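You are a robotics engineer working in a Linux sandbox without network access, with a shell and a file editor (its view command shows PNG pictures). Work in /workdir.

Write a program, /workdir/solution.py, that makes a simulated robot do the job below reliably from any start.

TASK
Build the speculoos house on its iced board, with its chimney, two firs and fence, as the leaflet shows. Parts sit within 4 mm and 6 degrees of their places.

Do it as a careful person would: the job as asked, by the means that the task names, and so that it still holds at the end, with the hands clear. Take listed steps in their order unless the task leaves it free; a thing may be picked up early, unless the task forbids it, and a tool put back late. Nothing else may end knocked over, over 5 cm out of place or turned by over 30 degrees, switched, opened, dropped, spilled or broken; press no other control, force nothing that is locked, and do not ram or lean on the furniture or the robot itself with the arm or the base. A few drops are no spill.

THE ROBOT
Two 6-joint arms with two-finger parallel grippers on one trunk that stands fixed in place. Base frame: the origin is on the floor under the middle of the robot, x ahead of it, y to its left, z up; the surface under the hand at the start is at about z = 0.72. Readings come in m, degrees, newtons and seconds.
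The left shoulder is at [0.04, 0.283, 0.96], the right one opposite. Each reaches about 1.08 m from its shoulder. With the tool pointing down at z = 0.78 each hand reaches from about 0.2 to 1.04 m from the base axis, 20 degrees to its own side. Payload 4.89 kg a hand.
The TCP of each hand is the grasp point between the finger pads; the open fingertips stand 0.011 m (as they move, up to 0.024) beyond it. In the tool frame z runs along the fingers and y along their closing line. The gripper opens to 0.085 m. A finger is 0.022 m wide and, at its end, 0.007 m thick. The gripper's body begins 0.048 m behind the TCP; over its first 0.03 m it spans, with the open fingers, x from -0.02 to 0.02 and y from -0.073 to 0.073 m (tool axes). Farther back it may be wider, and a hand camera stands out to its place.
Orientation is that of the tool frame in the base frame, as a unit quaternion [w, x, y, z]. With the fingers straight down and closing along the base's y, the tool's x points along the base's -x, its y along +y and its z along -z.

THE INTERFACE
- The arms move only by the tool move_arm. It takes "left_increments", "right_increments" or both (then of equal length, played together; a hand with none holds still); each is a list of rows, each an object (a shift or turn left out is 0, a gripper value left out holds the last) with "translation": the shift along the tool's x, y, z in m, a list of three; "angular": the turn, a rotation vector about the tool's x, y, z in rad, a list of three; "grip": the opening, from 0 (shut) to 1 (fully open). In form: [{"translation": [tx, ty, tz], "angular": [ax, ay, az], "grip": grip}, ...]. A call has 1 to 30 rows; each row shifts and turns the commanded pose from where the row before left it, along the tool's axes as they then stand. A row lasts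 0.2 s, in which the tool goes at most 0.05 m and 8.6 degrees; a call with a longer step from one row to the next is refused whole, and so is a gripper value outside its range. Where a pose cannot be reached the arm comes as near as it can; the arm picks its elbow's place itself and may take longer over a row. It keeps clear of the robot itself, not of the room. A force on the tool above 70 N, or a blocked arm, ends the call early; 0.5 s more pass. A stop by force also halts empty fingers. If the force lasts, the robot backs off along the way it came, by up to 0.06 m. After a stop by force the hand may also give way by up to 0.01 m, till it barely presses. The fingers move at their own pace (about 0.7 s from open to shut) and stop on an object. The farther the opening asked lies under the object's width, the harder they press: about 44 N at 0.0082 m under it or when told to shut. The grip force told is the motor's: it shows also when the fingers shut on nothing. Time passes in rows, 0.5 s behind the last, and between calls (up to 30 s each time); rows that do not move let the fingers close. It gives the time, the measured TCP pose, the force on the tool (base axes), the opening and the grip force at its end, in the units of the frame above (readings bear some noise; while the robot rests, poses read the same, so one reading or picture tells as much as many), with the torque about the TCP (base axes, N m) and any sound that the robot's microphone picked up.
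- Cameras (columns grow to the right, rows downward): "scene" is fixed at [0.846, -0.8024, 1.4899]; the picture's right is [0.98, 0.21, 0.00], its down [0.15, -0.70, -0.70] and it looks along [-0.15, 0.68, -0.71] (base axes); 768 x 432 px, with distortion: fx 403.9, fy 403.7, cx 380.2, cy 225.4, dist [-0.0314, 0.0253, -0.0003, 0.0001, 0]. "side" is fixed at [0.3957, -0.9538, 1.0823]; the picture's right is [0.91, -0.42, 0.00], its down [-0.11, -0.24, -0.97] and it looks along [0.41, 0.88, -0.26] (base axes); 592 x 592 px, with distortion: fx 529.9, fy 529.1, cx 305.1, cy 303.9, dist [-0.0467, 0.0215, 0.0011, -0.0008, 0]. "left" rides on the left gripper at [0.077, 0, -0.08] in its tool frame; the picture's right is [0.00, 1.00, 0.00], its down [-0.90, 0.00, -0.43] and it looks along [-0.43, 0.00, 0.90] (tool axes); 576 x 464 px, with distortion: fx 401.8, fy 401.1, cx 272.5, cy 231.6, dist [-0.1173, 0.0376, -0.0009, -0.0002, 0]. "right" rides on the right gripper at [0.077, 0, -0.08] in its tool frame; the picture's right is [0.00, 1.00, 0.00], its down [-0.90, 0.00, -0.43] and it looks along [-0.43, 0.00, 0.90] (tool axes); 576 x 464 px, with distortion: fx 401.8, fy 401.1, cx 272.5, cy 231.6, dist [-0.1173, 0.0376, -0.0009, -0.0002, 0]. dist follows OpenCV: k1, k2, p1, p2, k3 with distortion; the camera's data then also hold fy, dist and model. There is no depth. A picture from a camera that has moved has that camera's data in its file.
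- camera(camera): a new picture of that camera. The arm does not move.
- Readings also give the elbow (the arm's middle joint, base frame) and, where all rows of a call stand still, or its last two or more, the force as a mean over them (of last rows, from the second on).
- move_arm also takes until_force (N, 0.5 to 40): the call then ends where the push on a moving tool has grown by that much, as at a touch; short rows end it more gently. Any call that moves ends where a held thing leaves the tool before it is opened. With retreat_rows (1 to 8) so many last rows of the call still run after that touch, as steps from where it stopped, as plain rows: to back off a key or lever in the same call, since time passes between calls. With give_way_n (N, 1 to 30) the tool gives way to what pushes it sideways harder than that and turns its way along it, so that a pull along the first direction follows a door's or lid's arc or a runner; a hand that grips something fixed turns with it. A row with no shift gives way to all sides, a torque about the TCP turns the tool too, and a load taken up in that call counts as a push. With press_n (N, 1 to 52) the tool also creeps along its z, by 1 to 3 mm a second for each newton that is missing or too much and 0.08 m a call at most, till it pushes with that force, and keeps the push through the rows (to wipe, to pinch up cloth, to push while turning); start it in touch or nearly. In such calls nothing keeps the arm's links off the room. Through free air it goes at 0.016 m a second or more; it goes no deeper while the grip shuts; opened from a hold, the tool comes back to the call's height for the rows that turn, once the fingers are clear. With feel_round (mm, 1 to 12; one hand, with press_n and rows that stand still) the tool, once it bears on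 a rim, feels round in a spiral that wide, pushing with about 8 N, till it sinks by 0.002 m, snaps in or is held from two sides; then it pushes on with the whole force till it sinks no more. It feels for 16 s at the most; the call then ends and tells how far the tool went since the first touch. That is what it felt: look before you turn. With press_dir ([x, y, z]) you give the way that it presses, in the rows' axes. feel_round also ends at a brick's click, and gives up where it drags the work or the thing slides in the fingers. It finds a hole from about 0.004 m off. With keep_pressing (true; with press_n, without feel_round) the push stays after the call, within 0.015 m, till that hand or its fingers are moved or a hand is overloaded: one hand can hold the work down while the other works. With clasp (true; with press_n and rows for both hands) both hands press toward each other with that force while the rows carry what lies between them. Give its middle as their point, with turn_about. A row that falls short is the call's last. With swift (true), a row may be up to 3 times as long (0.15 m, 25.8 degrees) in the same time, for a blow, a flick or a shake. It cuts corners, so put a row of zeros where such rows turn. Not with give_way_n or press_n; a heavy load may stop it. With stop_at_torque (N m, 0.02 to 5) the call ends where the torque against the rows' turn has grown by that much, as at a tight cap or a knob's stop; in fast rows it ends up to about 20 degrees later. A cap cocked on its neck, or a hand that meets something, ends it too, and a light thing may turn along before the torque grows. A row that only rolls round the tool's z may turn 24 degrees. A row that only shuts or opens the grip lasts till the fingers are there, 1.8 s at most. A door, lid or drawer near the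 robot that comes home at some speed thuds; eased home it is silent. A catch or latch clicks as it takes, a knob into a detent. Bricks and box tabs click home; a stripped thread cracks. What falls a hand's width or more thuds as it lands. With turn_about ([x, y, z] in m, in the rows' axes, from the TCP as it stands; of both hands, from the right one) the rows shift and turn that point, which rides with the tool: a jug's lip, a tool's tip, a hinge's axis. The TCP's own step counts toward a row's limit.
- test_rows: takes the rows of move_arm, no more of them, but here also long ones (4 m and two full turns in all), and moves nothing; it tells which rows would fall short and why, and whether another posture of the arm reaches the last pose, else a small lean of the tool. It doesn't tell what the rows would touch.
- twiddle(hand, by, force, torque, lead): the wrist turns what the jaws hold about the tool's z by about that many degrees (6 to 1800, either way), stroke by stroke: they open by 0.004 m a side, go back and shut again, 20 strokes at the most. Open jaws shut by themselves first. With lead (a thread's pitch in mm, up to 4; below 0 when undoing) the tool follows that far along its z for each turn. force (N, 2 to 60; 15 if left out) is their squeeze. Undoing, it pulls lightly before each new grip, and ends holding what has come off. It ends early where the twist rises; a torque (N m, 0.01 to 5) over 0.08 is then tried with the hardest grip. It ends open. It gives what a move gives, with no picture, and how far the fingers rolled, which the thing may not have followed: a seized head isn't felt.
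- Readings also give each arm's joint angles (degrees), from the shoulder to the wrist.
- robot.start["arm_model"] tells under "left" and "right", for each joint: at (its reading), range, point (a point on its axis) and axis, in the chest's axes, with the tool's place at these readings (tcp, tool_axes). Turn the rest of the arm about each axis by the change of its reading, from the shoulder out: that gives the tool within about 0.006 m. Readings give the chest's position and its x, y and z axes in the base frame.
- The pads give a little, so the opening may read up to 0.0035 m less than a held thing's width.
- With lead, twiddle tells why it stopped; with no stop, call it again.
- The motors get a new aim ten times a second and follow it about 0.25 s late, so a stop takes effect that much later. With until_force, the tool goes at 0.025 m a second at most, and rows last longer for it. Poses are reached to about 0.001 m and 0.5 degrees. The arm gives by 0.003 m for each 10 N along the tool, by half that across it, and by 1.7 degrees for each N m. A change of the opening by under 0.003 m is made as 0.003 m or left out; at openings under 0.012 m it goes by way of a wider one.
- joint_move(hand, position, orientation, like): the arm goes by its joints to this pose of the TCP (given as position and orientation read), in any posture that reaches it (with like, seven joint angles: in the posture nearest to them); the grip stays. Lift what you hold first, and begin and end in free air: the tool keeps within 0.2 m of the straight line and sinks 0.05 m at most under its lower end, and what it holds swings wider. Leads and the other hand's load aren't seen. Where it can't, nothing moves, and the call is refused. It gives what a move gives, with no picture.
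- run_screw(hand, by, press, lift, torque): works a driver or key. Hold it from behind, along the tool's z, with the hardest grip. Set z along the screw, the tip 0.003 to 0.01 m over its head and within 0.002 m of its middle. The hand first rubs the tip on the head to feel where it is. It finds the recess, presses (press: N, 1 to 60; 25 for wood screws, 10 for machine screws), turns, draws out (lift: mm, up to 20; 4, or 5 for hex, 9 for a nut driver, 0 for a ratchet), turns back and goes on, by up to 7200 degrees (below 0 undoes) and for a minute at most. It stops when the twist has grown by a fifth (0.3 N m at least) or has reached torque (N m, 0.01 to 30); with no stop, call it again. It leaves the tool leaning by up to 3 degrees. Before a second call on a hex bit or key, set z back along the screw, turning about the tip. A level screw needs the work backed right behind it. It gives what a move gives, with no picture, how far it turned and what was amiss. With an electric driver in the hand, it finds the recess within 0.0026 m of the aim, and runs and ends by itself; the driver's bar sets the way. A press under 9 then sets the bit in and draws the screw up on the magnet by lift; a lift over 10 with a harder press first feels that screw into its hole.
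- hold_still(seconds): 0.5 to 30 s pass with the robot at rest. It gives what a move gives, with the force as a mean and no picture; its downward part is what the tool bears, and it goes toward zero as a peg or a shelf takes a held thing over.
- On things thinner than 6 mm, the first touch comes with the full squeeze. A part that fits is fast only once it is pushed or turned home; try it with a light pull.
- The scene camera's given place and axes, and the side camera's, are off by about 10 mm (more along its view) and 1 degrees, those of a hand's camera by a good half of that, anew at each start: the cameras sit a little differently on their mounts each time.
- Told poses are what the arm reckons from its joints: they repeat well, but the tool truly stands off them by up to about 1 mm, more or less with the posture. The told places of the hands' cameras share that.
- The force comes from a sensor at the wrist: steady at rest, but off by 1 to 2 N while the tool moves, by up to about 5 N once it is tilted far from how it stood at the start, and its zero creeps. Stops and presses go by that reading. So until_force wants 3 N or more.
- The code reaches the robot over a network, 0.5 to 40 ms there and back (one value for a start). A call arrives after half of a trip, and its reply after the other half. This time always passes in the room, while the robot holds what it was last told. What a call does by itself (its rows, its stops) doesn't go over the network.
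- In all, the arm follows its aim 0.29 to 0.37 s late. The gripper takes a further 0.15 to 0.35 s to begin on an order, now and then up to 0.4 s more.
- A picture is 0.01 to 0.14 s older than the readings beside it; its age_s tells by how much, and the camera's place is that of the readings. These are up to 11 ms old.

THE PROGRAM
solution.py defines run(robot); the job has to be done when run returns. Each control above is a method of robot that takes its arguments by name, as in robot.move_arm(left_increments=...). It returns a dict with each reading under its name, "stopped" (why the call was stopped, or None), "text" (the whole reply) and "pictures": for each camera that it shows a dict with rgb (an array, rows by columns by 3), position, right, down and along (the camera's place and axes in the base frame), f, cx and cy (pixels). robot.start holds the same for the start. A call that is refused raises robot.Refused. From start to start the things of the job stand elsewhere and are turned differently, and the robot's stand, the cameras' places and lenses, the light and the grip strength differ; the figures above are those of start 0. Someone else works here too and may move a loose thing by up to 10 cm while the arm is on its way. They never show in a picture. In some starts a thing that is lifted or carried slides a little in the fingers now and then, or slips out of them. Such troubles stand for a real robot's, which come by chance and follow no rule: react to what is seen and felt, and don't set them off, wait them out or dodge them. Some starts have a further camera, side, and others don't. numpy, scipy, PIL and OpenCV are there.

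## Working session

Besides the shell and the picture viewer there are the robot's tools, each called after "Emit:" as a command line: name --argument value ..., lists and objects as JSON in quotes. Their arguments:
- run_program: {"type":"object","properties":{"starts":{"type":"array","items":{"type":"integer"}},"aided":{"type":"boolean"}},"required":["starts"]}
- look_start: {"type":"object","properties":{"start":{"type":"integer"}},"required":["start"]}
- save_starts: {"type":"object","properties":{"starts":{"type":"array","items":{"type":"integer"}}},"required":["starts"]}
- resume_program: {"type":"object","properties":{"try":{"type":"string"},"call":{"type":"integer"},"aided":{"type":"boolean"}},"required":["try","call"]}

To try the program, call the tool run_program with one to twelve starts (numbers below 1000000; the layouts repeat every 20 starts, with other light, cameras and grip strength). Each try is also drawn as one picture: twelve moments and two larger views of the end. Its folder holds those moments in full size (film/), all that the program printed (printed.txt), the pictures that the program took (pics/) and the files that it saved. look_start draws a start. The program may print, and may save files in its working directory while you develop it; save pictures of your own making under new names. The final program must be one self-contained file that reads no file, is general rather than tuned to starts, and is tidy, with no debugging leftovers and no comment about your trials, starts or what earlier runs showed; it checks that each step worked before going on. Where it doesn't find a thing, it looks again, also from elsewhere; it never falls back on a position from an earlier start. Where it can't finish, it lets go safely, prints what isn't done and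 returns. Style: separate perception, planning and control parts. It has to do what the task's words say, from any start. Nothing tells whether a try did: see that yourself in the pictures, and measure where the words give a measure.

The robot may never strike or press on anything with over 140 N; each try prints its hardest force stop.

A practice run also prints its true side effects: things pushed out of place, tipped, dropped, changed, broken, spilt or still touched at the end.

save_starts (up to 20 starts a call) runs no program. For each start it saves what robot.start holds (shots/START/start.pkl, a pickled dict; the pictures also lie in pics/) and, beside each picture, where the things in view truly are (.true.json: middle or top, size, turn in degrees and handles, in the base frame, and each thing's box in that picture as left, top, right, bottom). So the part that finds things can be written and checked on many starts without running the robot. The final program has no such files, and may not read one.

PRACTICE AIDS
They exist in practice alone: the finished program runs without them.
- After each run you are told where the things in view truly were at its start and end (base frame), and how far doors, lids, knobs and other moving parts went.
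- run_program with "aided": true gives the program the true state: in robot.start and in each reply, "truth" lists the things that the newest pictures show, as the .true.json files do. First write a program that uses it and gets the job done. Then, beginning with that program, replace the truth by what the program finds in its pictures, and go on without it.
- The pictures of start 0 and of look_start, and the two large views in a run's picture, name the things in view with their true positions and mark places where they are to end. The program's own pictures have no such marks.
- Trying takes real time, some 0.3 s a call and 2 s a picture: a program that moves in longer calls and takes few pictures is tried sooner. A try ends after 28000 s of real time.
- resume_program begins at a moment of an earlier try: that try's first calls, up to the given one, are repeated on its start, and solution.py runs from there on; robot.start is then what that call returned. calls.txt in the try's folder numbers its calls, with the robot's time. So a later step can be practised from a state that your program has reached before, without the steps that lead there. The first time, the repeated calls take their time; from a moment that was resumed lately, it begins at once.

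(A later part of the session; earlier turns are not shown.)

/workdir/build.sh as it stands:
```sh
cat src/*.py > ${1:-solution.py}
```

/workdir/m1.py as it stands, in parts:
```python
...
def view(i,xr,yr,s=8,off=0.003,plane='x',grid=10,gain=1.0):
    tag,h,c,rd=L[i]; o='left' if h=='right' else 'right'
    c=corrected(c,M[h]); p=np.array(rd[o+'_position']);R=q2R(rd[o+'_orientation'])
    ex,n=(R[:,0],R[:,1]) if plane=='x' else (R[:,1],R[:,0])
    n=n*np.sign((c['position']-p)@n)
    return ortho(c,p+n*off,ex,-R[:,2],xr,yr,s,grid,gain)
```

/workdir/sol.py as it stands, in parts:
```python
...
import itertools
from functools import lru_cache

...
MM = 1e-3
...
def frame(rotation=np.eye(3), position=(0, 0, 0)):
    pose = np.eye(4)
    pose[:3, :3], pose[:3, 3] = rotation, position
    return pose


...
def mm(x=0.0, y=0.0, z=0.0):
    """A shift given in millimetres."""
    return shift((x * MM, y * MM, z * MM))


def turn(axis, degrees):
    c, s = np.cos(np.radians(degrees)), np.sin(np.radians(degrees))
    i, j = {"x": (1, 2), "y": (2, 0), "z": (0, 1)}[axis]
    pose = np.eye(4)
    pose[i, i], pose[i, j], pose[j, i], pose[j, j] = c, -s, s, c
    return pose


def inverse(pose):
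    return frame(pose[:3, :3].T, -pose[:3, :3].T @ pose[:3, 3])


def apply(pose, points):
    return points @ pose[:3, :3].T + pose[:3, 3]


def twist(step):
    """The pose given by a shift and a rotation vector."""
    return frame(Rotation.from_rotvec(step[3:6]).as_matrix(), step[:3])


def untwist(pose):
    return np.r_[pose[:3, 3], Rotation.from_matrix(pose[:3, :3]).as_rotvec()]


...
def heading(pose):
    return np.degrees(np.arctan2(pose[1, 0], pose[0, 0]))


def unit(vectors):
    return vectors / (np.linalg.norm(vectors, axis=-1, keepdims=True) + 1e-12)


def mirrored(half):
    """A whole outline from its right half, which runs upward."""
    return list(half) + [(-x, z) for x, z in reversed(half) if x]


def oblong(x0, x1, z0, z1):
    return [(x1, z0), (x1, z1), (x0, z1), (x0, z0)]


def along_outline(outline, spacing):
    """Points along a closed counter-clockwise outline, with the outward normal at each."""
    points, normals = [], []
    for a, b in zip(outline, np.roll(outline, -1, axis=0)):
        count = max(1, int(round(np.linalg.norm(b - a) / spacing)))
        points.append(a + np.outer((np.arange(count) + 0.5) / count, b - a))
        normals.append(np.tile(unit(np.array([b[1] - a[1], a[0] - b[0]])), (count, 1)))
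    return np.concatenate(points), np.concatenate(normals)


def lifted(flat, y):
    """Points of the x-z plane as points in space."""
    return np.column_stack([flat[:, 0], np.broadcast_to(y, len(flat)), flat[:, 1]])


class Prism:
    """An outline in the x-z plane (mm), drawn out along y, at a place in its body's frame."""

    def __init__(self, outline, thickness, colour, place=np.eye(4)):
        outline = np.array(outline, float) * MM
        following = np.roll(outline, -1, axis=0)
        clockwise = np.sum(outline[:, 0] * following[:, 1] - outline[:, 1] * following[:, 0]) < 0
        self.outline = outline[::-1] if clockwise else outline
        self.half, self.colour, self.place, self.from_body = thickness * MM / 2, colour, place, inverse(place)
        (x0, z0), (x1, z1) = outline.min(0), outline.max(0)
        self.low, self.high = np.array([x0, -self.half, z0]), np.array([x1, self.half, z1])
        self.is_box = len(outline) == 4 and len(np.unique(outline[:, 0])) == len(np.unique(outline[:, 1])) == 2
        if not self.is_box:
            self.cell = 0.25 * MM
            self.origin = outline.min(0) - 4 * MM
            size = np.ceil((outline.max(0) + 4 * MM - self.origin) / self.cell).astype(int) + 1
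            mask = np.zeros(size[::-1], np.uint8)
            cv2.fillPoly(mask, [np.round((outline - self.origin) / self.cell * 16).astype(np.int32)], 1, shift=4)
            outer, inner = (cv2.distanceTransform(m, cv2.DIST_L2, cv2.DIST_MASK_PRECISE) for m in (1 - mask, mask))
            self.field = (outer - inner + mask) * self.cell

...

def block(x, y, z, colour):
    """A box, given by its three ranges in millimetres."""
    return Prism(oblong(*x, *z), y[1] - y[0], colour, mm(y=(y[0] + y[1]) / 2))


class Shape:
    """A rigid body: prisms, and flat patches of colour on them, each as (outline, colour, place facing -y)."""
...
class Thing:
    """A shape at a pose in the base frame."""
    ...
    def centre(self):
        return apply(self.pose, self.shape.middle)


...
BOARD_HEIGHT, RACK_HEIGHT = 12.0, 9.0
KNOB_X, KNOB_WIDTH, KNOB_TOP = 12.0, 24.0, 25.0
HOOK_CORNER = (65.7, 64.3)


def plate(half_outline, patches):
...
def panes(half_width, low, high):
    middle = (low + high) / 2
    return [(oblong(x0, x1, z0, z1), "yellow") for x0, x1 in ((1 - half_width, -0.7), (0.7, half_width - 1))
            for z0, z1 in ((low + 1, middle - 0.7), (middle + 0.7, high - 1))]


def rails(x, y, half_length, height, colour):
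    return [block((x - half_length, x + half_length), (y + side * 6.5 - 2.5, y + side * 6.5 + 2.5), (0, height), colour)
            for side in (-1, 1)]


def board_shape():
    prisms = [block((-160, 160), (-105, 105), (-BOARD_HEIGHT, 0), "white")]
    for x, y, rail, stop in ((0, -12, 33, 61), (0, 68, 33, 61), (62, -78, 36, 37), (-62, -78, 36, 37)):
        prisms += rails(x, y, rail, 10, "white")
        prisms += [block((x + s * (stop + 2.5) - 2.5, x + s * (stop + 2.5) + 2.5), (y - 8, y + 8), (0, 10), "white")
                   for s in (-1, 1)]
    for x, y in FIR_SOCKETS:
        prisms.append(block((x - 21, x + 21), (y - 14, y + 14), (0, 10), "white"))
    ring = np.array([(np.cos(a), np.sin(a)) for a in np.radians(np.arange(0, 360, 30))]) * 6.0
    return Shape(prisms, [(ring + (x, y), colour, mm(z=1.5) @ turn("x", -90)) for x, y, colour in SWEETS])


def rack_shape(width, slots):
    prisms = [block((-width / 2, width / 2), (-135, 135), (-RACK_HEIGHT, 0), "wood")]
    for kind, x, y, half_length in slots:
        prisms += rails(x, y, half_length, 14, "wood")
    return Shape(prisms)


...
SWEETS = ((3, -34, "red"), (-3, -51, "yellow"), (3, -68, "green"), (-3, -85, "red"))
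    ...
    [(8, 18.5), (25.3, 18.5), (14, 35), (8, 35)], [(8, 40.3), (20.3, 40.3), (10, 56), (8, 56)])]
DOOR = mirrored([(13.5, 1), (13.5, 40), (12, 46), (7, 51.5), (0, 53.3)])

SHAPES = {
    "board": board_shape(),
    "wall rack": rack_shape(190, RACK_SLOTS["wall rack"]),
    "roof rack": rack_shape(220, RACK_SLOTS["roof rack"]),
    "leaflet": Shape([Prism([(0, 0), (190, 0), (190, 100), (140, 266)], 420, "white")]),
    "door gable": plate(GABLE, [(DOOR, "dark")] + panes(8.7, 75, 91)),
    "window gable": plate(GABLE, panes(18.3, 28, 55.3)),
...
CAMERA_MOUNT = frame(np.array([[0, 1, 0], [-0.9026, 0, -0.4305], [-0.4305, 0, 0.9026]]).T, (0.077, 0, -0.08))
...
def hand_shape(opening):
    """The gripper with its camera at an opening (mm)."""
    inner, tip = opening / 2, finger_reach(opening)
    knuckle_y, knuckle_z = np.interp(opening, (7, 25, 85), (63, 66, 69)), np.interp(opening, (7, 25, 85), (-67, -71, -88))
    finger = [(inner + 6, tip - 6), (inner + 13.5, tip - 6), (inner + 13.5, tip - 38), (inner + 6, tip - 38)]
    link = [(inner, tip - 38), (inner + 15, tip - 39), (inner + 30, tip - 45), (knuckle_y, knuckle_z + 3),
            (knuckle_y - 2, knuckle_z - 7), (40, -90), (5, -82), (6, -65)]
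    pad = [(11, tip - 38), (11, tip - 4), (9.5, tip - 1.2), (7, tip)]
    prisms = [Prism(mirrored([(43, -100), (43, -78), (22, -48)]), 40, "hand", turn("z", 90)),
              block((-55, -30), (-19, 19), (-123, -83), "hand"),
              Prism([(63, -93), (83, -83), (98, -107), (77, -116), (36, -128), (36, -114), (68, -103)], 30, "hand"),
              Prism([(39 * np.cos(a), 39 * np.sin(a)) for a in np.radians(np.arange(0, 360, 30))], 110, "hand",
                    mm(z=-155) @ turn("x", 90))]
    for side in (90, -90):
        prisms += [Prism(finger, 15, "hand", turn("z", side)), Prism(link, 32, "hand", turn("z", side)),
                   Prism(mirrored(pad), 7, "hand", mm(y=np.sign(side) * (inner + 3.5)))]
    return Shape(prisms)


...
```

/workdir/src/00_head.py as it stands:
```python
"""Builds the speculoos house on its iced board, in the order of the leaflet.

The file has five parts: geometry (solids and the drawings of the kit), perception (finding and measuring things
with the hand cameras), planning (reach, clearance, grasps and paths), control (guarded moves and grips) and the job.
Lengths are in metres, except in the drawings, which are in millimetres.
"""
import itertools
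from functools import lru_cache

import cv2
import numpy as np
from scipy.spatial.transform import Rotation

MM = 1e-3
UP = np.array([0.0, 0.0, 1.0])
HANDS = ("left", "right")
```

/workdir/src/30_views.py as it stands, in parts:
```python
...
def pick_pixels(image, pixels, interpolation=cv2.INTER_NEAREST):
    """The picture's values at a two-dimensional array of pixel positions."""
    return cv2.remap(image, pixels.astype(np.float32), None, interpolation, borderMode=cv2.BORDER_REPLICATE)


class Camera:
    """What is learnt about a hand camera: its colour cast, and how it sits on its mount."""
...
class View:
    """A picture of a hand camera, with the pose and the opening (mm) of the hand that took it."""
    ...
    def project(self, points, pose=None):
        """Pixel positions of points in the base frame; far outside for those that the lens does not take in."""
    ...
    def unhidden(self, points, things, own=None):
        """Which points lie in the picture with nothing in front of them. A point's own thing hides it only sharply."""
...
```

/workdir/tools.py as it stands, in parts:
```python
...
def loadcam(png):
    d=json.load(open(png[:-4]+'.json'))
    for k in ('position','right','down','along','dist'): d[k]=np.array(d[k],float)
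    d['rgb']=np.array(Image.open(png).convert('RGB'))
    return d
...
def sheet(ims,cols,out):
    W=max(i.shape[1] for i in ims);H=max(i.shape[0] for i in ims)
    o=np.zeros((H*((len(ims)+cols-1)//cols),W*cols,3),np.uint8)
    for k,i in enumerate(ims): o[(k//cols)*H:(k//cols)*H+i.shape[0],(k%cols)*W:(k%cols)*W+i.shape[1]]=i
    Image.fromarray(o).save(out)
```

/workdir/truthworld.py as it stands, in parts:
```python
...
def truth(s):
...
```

View /workdir/v/a.png

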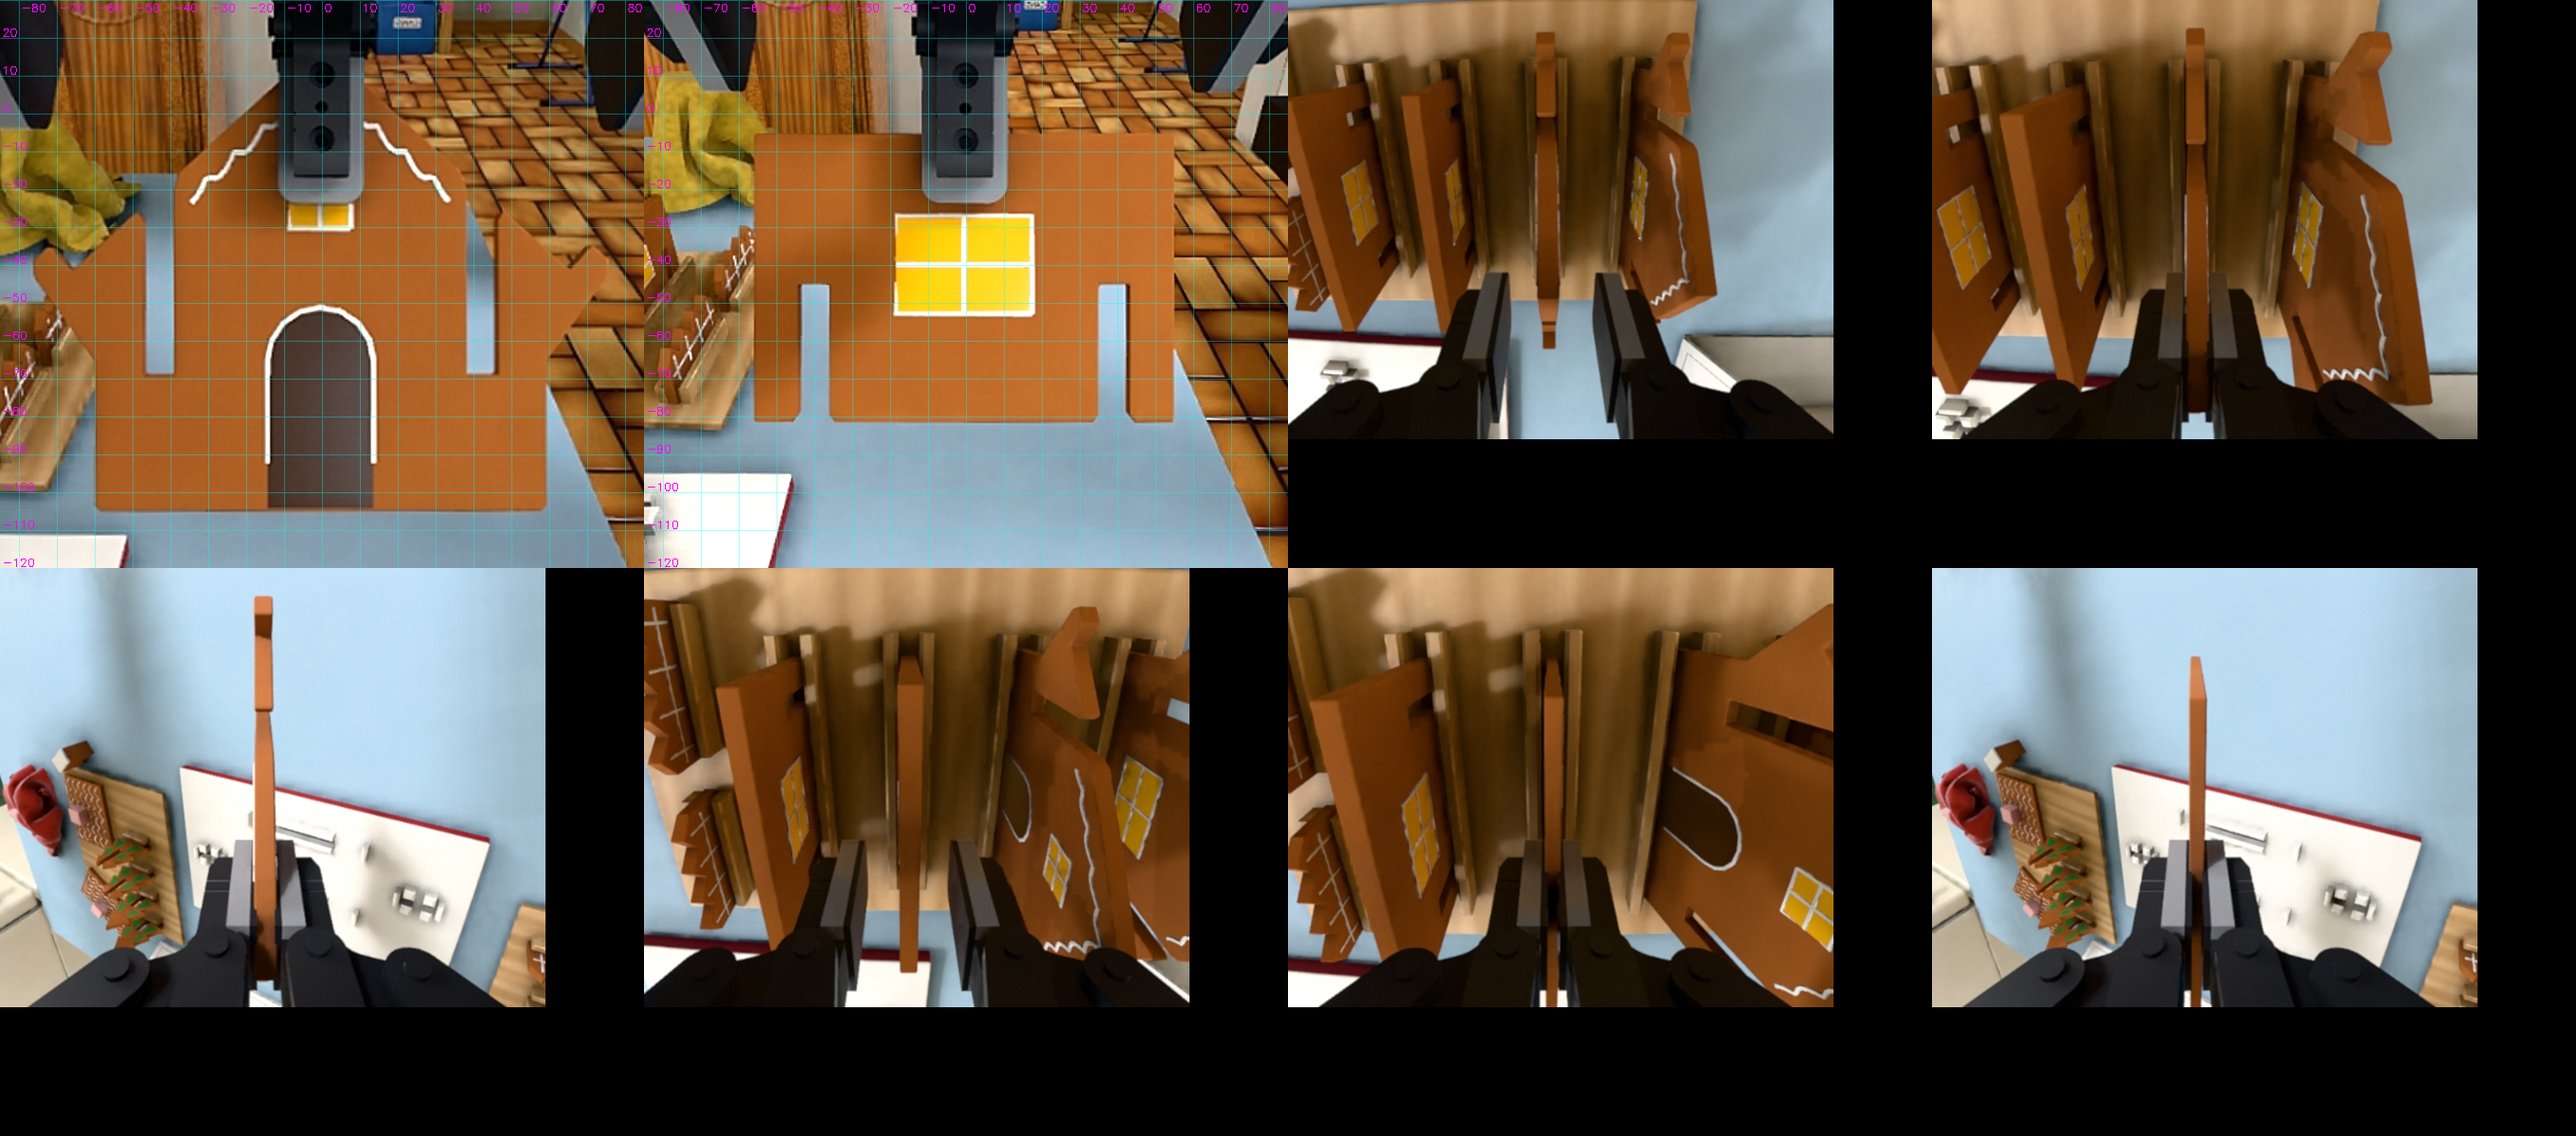

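View /workdir/v/b.png

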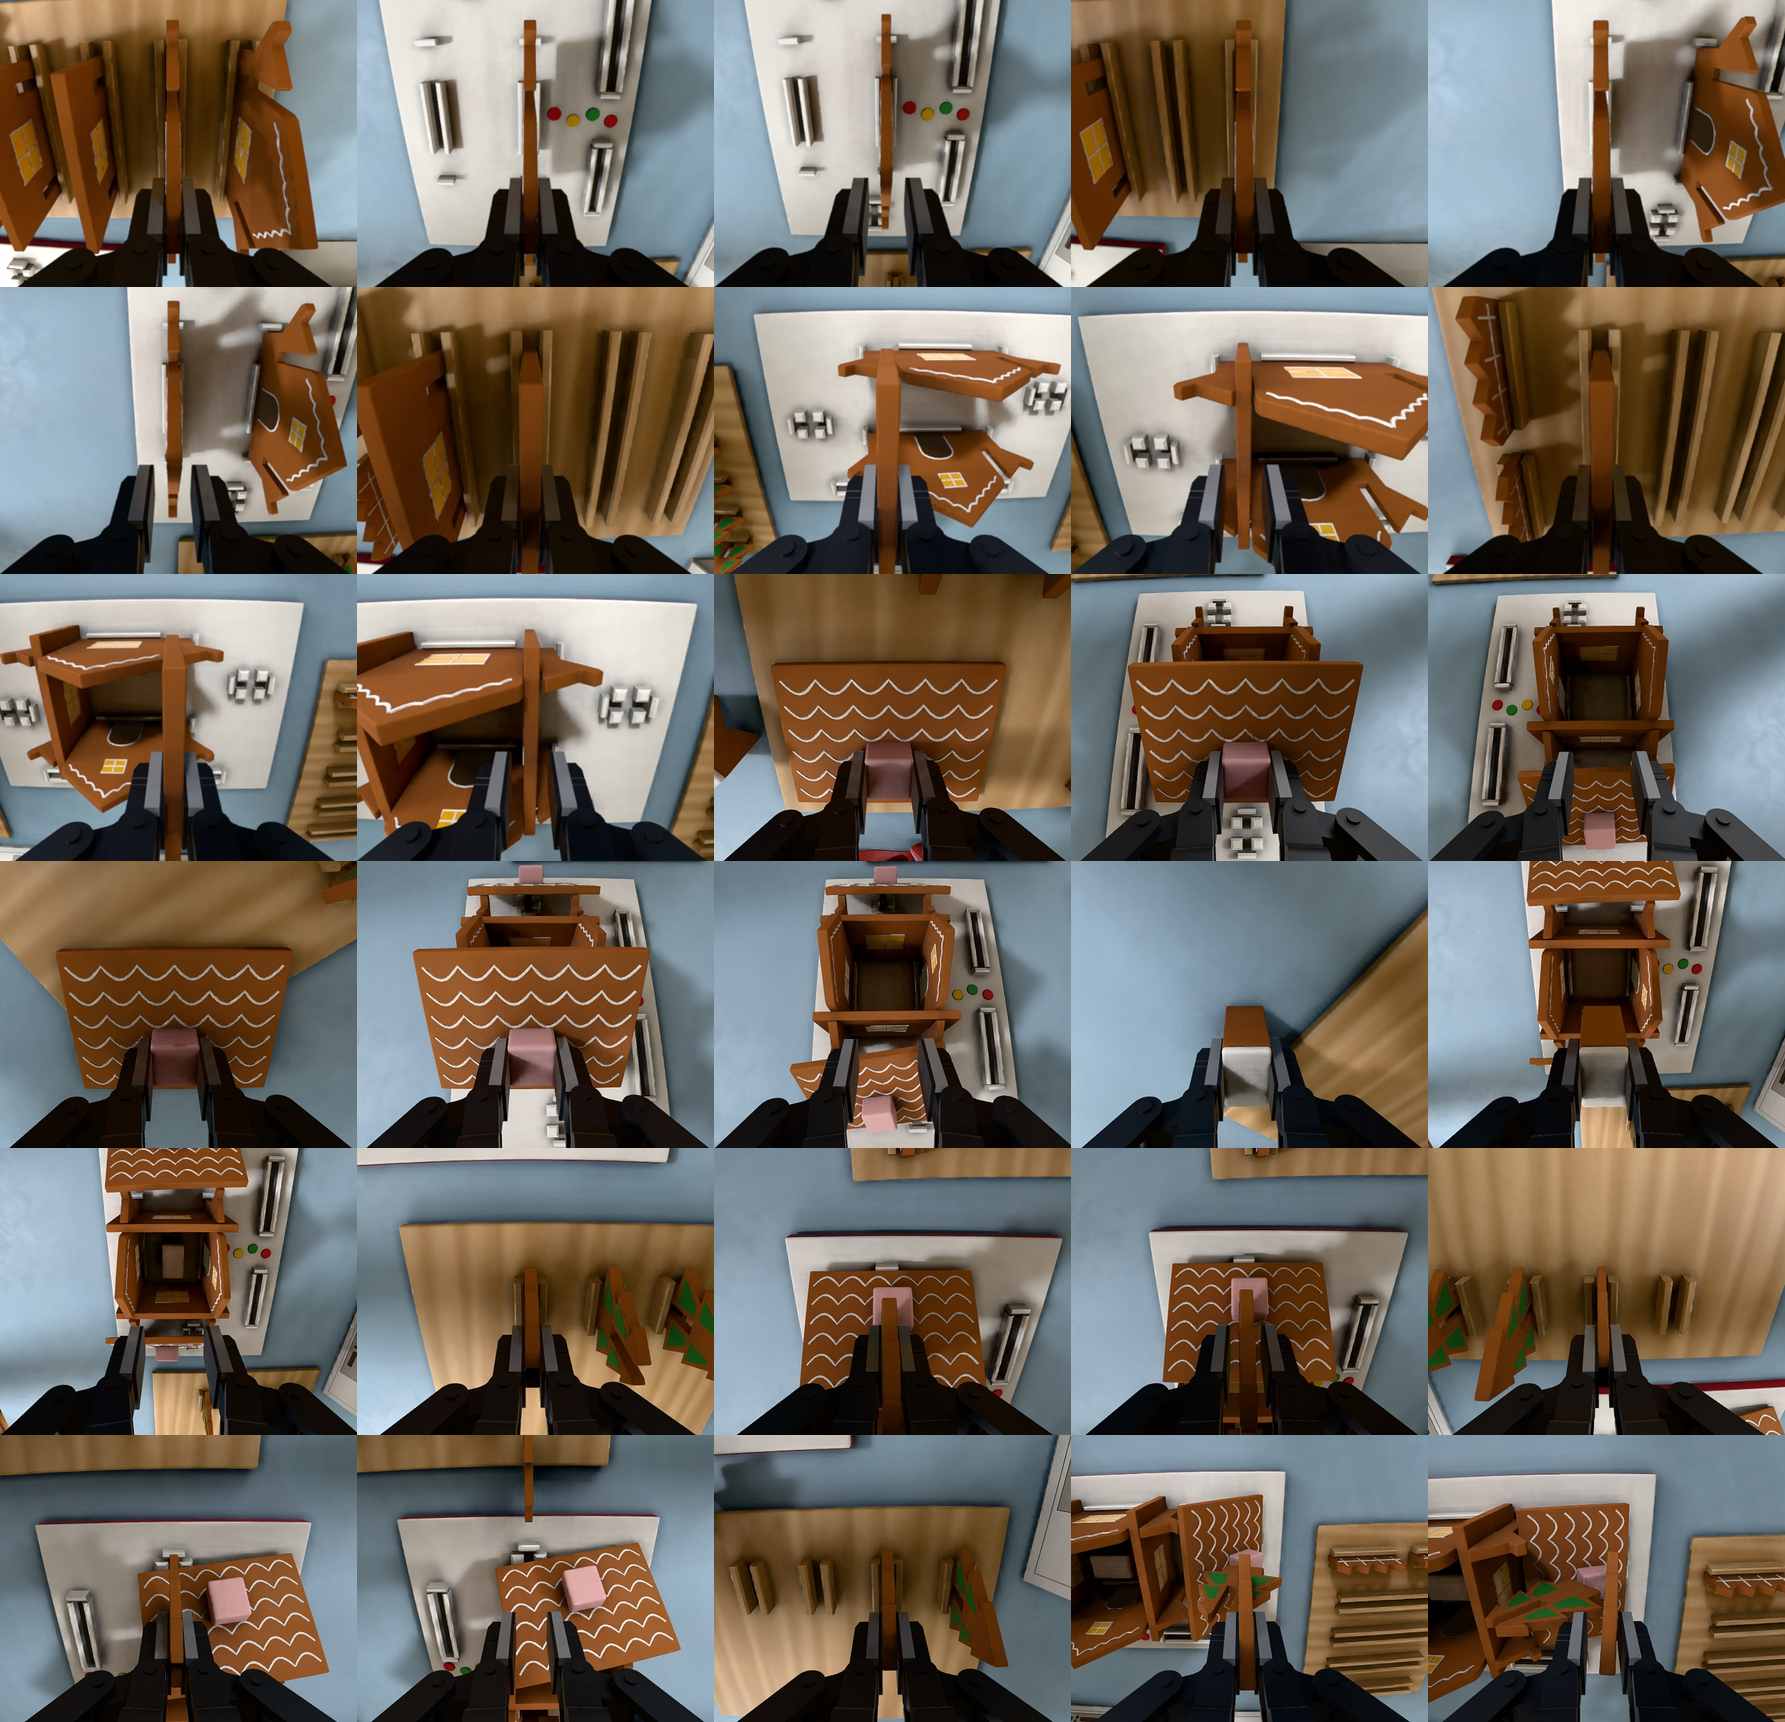

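```bash
cd /workdir; cat > src/35_fit.py <<'E'


Contours = namedtuple("Contours", "points first second colours flat")
Matches = namedtuple("Matches", "points pixels normals weights expected")
Fit = namedtuple("Fit", "pose share count")


@lru_cache(maxsize=None)
def contours(kind):
    """The edges by which a kind of thing is measured: those of its prisms, and the rims of its patches."""
    shape = SHAPES[kind]
    spacing = np.clip(np.linalg.norm(shape.high - shape.low) / 70, 1.5 * MM, 5 * MM)
    rows = [prism.edges(spacing) + (prism.colour, False) for prism in shape.prisms if prism.colour]
    for outline, colour, place in shape.patches:
        flat, outward = along_outline(counter_clockwise(outline), min(spacing, 3 * MM))
        rows.append((apply(place, lifted(flat, 0)), np.tile(-place[:3, 1], (len(flat), 1)),
                     lifted(outward, 0) @ place[:3, :3].T, colour, True))
    points, first, second, colours, flat = zip(*rows)
    counts = [len(p) for p in points]
    return Contours(np.concatenate(points), np.concatenate(first), np.concatenate(second),
                    np.repeat([COLOURS.index(c) for c in colours], counts), np.repeat(flat, counts))


def step_response(profiles, lengths, middle, window):
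    """For each offset within the window: the mean of a profile before it, less the mean behind it."""
    sums = np.cumsum(np.pad(profiles, ((0, 0), (1, 0))), axis=1)
    at = np.tile(np.arange(middle - window, middle + window + 1), (len(profiles), 1))
    before, here, behind = (np.take_along_axis(sums, at + side * lengths[:, None], axis=1) for side in (-1, 0, 1))
    return (2 * here - before - behind) / lengths[:, None]


def sharpen(view, pixels, normals):
    """Edge positions to a fraction of a pixel, and the contrast at each."""
    offsets = np.arange(-3.5, 3.6, 0.5)
    colours = pick_pixels(view.rgb, pixels[:, None] + normals[:, None] * offsets[:, None], cv2.INTER_LINEAR)
    change = colours[:, -4:].mean(1) - colours[:, :4].mean(1)
    slopes = np.einsum("nkc,nc->nk", colours[:, 2:] - colours[:, :-2], unit(change))
    slopes = np.maximum(slopes - 0.35 * slopes.max(1, keepdims=True), 0) + 1e-6
    return pixels + normals * (slopes @ offsets[1:-1] / slopes.sum(1))[:, None], np.linalg.norm(change, axis=1)


def match_edges(view, thing, others, slack):
    """Looks across each visible edge of a thing, as far as the slack, for the place where its colour ends."""
    edges = contours(thing.kind)
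    toward = apply(inverse(thing.pose), view.pose[:3, 3]) - edges.points
    first, second = (np.sum(normals * unit(toward), axis=1) for normals in (edges.first, edges.second))
    crease = ~edges.flat & (first > 0.1) & (second > 0.1)
    used = np.where(edges.flat, first > 0.3, (first > 0) != (second > 0)) | (crease & (slack < 2.1 * MM))
    used[used] = view.unhidden(apply(thing.pose, edges.points[used]), [thing] + others, thing)
    if used.sum() < 4:
        return None
    points, first, second, colours, flat = (column[used] for column in edges)
    crease, scale = crease[used], view.focal[0] / np.linalg.norm(toward[used], axis=1)
    pixels, ahead, outside = (view.project(apply(thing.pose, points + MM * step))
                              for step in (0, unit(np.cross(first, second)), second + first * ~flat[:, None]))
    normals = unit(ahead - pixels)[:, ::-1] * (1, -1)
    normals *= np.sign(np.sum((outside - pixels) * normals, axis=1) + 1e-9)[:, None]

    window = int(np.clip(slack * np.median(scale), 3, 60))
    lengths = np.clip(3 * MM * scale, 3, 10).astype(int)
    lines = pixels[:, None] + normals[:, None] * (np.arange(-window - 10, window + 10) + 0.5)[:, None]
    own = pick_pixels(view.labels, lines) == colours[:, None]
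    response = step_response(own.astype(float), lengths, window + 10, window)
    shading = step_response(pick_pixels(view.rgb, lines)[..., 0] / 12, np.full(len(own), 3), window + 10, window)
    within = own[:, 8:-8].mean(1) > 0.9
    response[crease] = np.abs(shading[crease]) * within[crease, None]
    best = np.argmax(response - 0.3 * np.linspace(-1, 1, 2 * window + 1) ** 2, axis=1)
    found = response[np.arange(len(best)), best] > 0.6
    places, contrast = sharpen(view, pixels + normals * (best - window)[:, None], normals)
    clear = pick_pixels(view.free, places[None])[0] > 0
    found &= clear
    weights = np.where(crease, 0.7, 1.0) / (0.4 + 8 / (contrast + 1))
    return Matches(points[found], places[found], normals[found], weights[found],
                   found.sum() + np.sum(~found & ~crease & ~within & clear))


def fit(thing, views, others, spread, slack, calibrate=False):
    """The pose at which a thing's edges meet those in the views.

    The spread tells how far the thing may be from its present pose along and about its own axes (mm, degrees), and
    the slack how far its edges are looked for. With calibrate, the mount of the views' camera is fitted too.
    """
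    spread = np.r_[np.array(spread[:3]) * MM, np.radians(spread[3:])]
    if calibrate:
        spread = np.r_[spread, [6 * MM] * 3, np.radians([1.0] * 3)]
    step, pairs = np.zeros(len(spread)), []

    def misses(at):
        pose = thing.pose @ twist(at[:6])
        return np.concatenate([
            np.sum((view.project(apply(pose, m.points), view.told @ twist(at[6:]) if calibrate else None) - m.pixels)
                   * m.normals, axis=1) for view, m in pairs])

    for reach in (slack, slack, max(slack / 2, 2 * MM), max(slack / 4, 2 * MM), 1.5 * MM, 1 * MM):
        trial = Thing(thing.kind, thing.pose @ twist(step[:6]))
        pairs = [(view, m) for view in views for m in [match_edges(view, trial, others, reach)] if m]
        if sum(len(m.points) for _, m in pairs) < 8:
            return Fit(thing.pose, 0.0, 0)
        weights = np.concatenate([m.weights for _, m in pairs])
        base = misses(step)
        slopes = np.column_stack([(misses(step + 1e-5 * axis) - base) / 1e-5 for axis in np.eye(len(step))]) * spread
        change = np.zeros(len(step))
        for scale in np.geomspace(max(np.percentile(np.abs(base), 90), 0.7), 0.7, 8):
            trust = weights ** 2 / (1 + ((base + slopes @ change) / scale) ** 2)
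            change = -np.linalg.solve(slopes.T @ (slopes * trust[:, None]) + np.eye(len(step)),
                                      slopes.T @ (base * trust) + step / spread)
        step = step + change * spread
        if calibrate:
            views[0].camera.mount = twist(step[6:])
    count = int(np.sum(np.abs(misses(step)) < 1.5))
    return Fit(thing.pose @ twist(step[:6]), count / sum(m.expected for _, m in pairs), count)
E
python3 - <<'E'
s=open('src/00_head.py').read()
s=s.replace("from functools import lru_cache","from collections import namedtuple\nfrom functools import cached_property, lru_cache")
open('src/00_head.py','w').write(s)
s=open('src/10_geometry.py').read()
s=s.replace('''        outline = np.array(outline, float) * MM
        following = np.roll(outline, -1, axis=0)
        clockwise = np.sum(outline[:, 0] * following[:, 1] - outline[:, 1] * following[:, 0]) < 0
        self.outline = outline[::-1] if clockwise else outline
''','''        self.outline = outline = counter_clockwise(outline)
''')
s=s.replace('''def along_outline(''','''def counter_clockwise(drawn):
    """A drawn outline (mm) in metres, running counter-clockwise."""
    outline = np.array(drawn, float) * MM
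    following = np.roll(outline, -1, axis=0)
    return outline[::-1] if np.sum(outline[:, 0] * following[:, 1] - outline[:, 1] * following[:, 0]) < 0 else outline


def along_outline(''')
s=s.replace('''    """An outline in the x-z plane (mm), drawn out along y, at a place in its body's frame."""

    def __init__(self, outline, thickness, colour, place=np.eye(4)):''','''    """An outline in the x-z plane (mm), drawn out along y, at a place in its body's frame.

    It has a colour only if its edges stand out in pictures.
    """

    def __init__(self, outline, thickness, colour=None, place=np.eye(4)):''')
s=s.replace("def block(x, y, z, colour):","def block(x, y, z, colour=None):")
open('src/10_geometry.py','w').write(s)
s=open('src/20_kit.py').read()
s=s.replace('''def rails(x, y, half_length, height, colour):
    return [block((x - half_length, x + half_length), (y + side * 6.5 - 2.5, y + side * 6.5 + 2.5), (0, height), colour)
''','''def rails(x, y, half_length, height):
    return [block((x - half_length, x + half_length), (y + side * 6.5 - 2.5, y + side * 6.5 + 2.5), (0, height))
''')
s=s.replace('(-BOARD_HEIGHT, 0), "white")]','(-BOARD_HEIGHT, 0))]').replace('rails(x, y, rail, 10, "white")','rails(x, y, rail, 11)').replace('(y - 8, y + 8), (0, 10), "white")','(y - 9, y + 9), (0, 11))')
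s=s.replace('block((x - 21, x + 21), (y - 14, y + 14), (0, 10), "white")','block((x - 22, x + 22), (y - 14, y + 14), (0, 11))').replace('rails(x, y, half_length, 14, "wood")','rails(x, y, half_length, 14)')
s=s.replace('''    return Shape(prisms, [(ring + (x, y), colour, mm(z=1.5) @ turn("x", -90)) for x, y, colour in SWEETS])''','''    sweets = [(ring + (x, y), colour, mm(z=0.6) @ FACING_UP) for x, y, colour in SWEETS]
    return Shape(prisms, [(oblong(-159.8, 159.8, -104.8, 104.8), "white", mm(z=-0.5) @ FACING_UP)] + sweets)''')
s=s.replace('HOOK_CORNER = (65.7, 64.3)\n','HOOK_CORNER = (65.7, 64.3)\nFACING_UP = turn("x", -90)\n')
s=s.replace('DOOR = mirrored([(13.5, 1), (13.5, 40), (12, 46), (7, 51.5), (0, 53.3)])\n','').replace('[(DOOR, "dark")] + panes(8.7, 75, 91)','panes(8.7, 75, 91)')
s=s.replace('420, "white")','420)').replace('"hand", ','None, ').replace(', "hand")',')').replace('110, "hand",','110, None,')
open('src/20_kit.py','w').write(s)
E
cat > dbg.py <<'E'
from truthworld import *
from tools import loadcam,sheet
from xlib import q2R
from PIL import Image
PAL=np.array([(0,0,0),(120,160,220),(255,255,255),(200,80,0),(200,170,90),(255,150,200),(220,0,0),(255,255,0),(0,200,0)],np.uint8)
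def mkview(pic,cam,opening=85,tool=None):
    axes=np.column_stack([pic[n] for n in('right','down','along')])
    if tool is None: tool=frame(axes,pic['position'])@inverse(CAMERA_MOUNT)
    return View(pic,cam,tool,opening)
def draw(view,things,others=None,s=2,slack=1e-3,gain=1.0):
    im=cv2.resize(np.clip(view.rgb*gain,0,255).astype(np.uint8),None,fx=s,fy=s,interpolation=cv2.INTER_CUBIC)
    cs,_=cv2.findContours(cv2.resize(view.free,None,fx=s,fy=s,interpolation=0),cv2.RETR_LIST,cv2.CHAIN_APPROX_NONE); cv2.drawContours(im,cs,-1,(255,0,255),1)
    for t in things:
        oth=[o for o in (others if others is not None else things) if o is not t]
        e=contours(t.kind); P=apply(t.pose,e.points); ok=view.unhidden(P,[t]+oth,t)
        for u in view.project(P[ok]): cv2.circle(im,tuple(np.round((u+.5)*s-.5).astype(int)),0,(0,255,255),-1)
        m=match_edges(view,t,oth,slack)
        if m is None: continue
        r=np.sum((view.project(apply(t.pose,m.points))-m.pixels)*m.normals,1)
        for u,d in zip(m.pixels,r): cv2.circle(im,tuple(np.round((u+.5)*s-.5).astype(int)),1,(0,255,0) if abs(d)<.7 else (255,255,0) if abs(d)<1.5 else (255,0,0),-1)
    return im
def show(p): 
    return '%s yaw %.2f tilt %s'%(np.round(p[:3,3]*1e3,1),heading(p),np.degrees(p[2,:2]).round(2))
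E
cat > t3.py <<'E'
from dbg import *
import time
W=truth(0); B=[t for t in W if t.kind=='board'][0]
fs=sorted(glob.glob('runs/003_start0/pics/*left.png'))
cam=Camera(); V=[mkview(loadcam(f),cam) for f in fs]
oth=[t for t in W if t is not B]
t=time.time(); f=fit(B,V[1:8],oth,(10,10,5,.1,.1,3),.010,True); print(time.time()-t,show(f.pose),f[1:],np.round(untwist(cam.mount)[:3]*1e3,2),np.degrees(untwist(cam.mount)[3:]).round(2))
B.pose=f.pose
for v in V[1:18]:
    g=fit(B,[v],oth,(5,5,.2,.05,.05,2),.004); print('  ',show(inverse(B.pose)@g.pose),'%.2f'%g.share,g.count)
R=V[18:]
for p in W:
    if p.centre[1]>.1:
        t=time.time(); g=fit(p,R,[o for o in W if o is not p],(5,3,1,1,.5,2),.004); print(p.kind,show(g.pose),'|',show(inverse(p.pose)@g.pose),'%.2f'%g.share,g.count,'%.2fs'%(time.time()-t)); p.pose=g.pose
sheet([draw(V[4],W),draw(R[0],W,gain=1.3),draw(R[3],W,gain=1.3),cv2.resize(PAL[R[3].labels],None,fx=2,fy=2,interpolation=0)],2,'v/a.png')
E
sh build.sh sol.py; python3 t3.py
```

```text
0.32733917236328125 [695.8 -40.1 731.3] yaw 89.89 tilt [-0.03 -0.04] (np.float64(0.9983256592716618), 2385) [-1.38  1.48  8.49] [ 0.31 -0.22  0.01]
   [-0.1 -0.1  0. ] yaw -0.01 tilt [ 0.03 -0.02] 1.00 341
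   [-0.2 -0.  -0. ] yaw 0.02 tilt [0.   0.02] 0.99 350
   [-0.   0.  -0.1] yaw -0.00 tilt [0.   0.02] 1.00 334
   [-0.  -0.1 -0.1] yaw -0.01 tilt [ 0.01 -0.  ] 1.00 336
   [ 0.1 -0.   0. ] yaw -0.00 tilt [-0.01 -0.04] 1.00 371
   [0.2 0.1 0.1] yaw -0.02 tilt [-0.05  0.01] 1.00 318
   [0.2 0.  0.1] yaw -0.01 tilt [-0.02 -0.02] 1.00 335
   [ 0.1 -0.  -0. ] yaw 0.04 tilt [-0.07 -0.02] 1.00 112
   [-0.1 -0.2  0. ] yaw 0.00 tilt [ 0.04 -0.04] 1.00 115
   [ 0.  -0.   0.1] yaw -0.00 tilt [ 0.03 -0.03] 0.92 119
   [-0.2  0.2  0.2] yaw -0.06 tilt [-0.01 -0.04] 0.90 113
   [ 0.  -0.3 -0.4] yaw -0.03 tilt [0.   0.01] 1.00 107
   [-0.3 -0.4 -0.4] yaw -0.03 tilt [0.03 0.01] 0.95 121
   [ 0.1 -0.1 -0. ] yaw 0.00 tilt [-0. -0.] 1.00 83
   [0.3 0.5 0.4] yaw -0.07 tilt [-0.03 -0.02] 0.97 147
   [0.8 0.3 0.3] yaw -0.07 tilt [-0.06 -0.01] 0.99 142
   [-0.3  0.1 -0.1] yaw -0.02 tilt [-0.01  0.04] 0.99 175
door gable [829.8 259.1 728.6] yaw -87.78 tilt [-0.09  0.26] | [ 1.9 -0.3 -0.4] yaw 0.22 tilt [-0.09  0.26] 0.86 1197 0.31s
window gable [879.1 261.  728.4] yaw -87.72 tilt [-0.06 -0.06] | [ 1.9 -1.  -0.6] yaw 0.28 tilt [-0.06 -0.06] 0.80 1245 0.31s
side wall [779.6 257.  728.2] yaw -87.89 tilt [-0.01  0.13] | [ 2.  -0.4 -0.8] yaw 0.11 tilt [-0.01  0.13] 0.82 1479 0.31s
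fence [673.  299.1 728.1] yaw -87.94 tilt [0.09 0.  ] | [ 1.9 -0.1 -0.9] yaw 0.06 tilt [0.09 0.  ] 0.92 1194 0.25s
side wall [729.7 255.2 728.6] yaw -87.78 tilt [0.01 0.12] | [ 1.8 -0.4 -0.4] yaw 0.22 tilt [0.01 0.12] 0.87 1725 0.31s
fence [676.4 207.4 728.1] yaw -87.78 tilt [-0.32 -0.29] | [ 1.6 -0.7 -0.9] yaw 0.22 tilt [-0.32 -0.29] 0.88 1091 0.25s
wall rack [774.7 256.9 727.2] yaw -87.80 tilt [ 0.02 -0.01] | [ 2.1 -0.4 -1.8] yaw 0.20 tilt [ 0.02 -0.01] 0.79 911 0.26s
```

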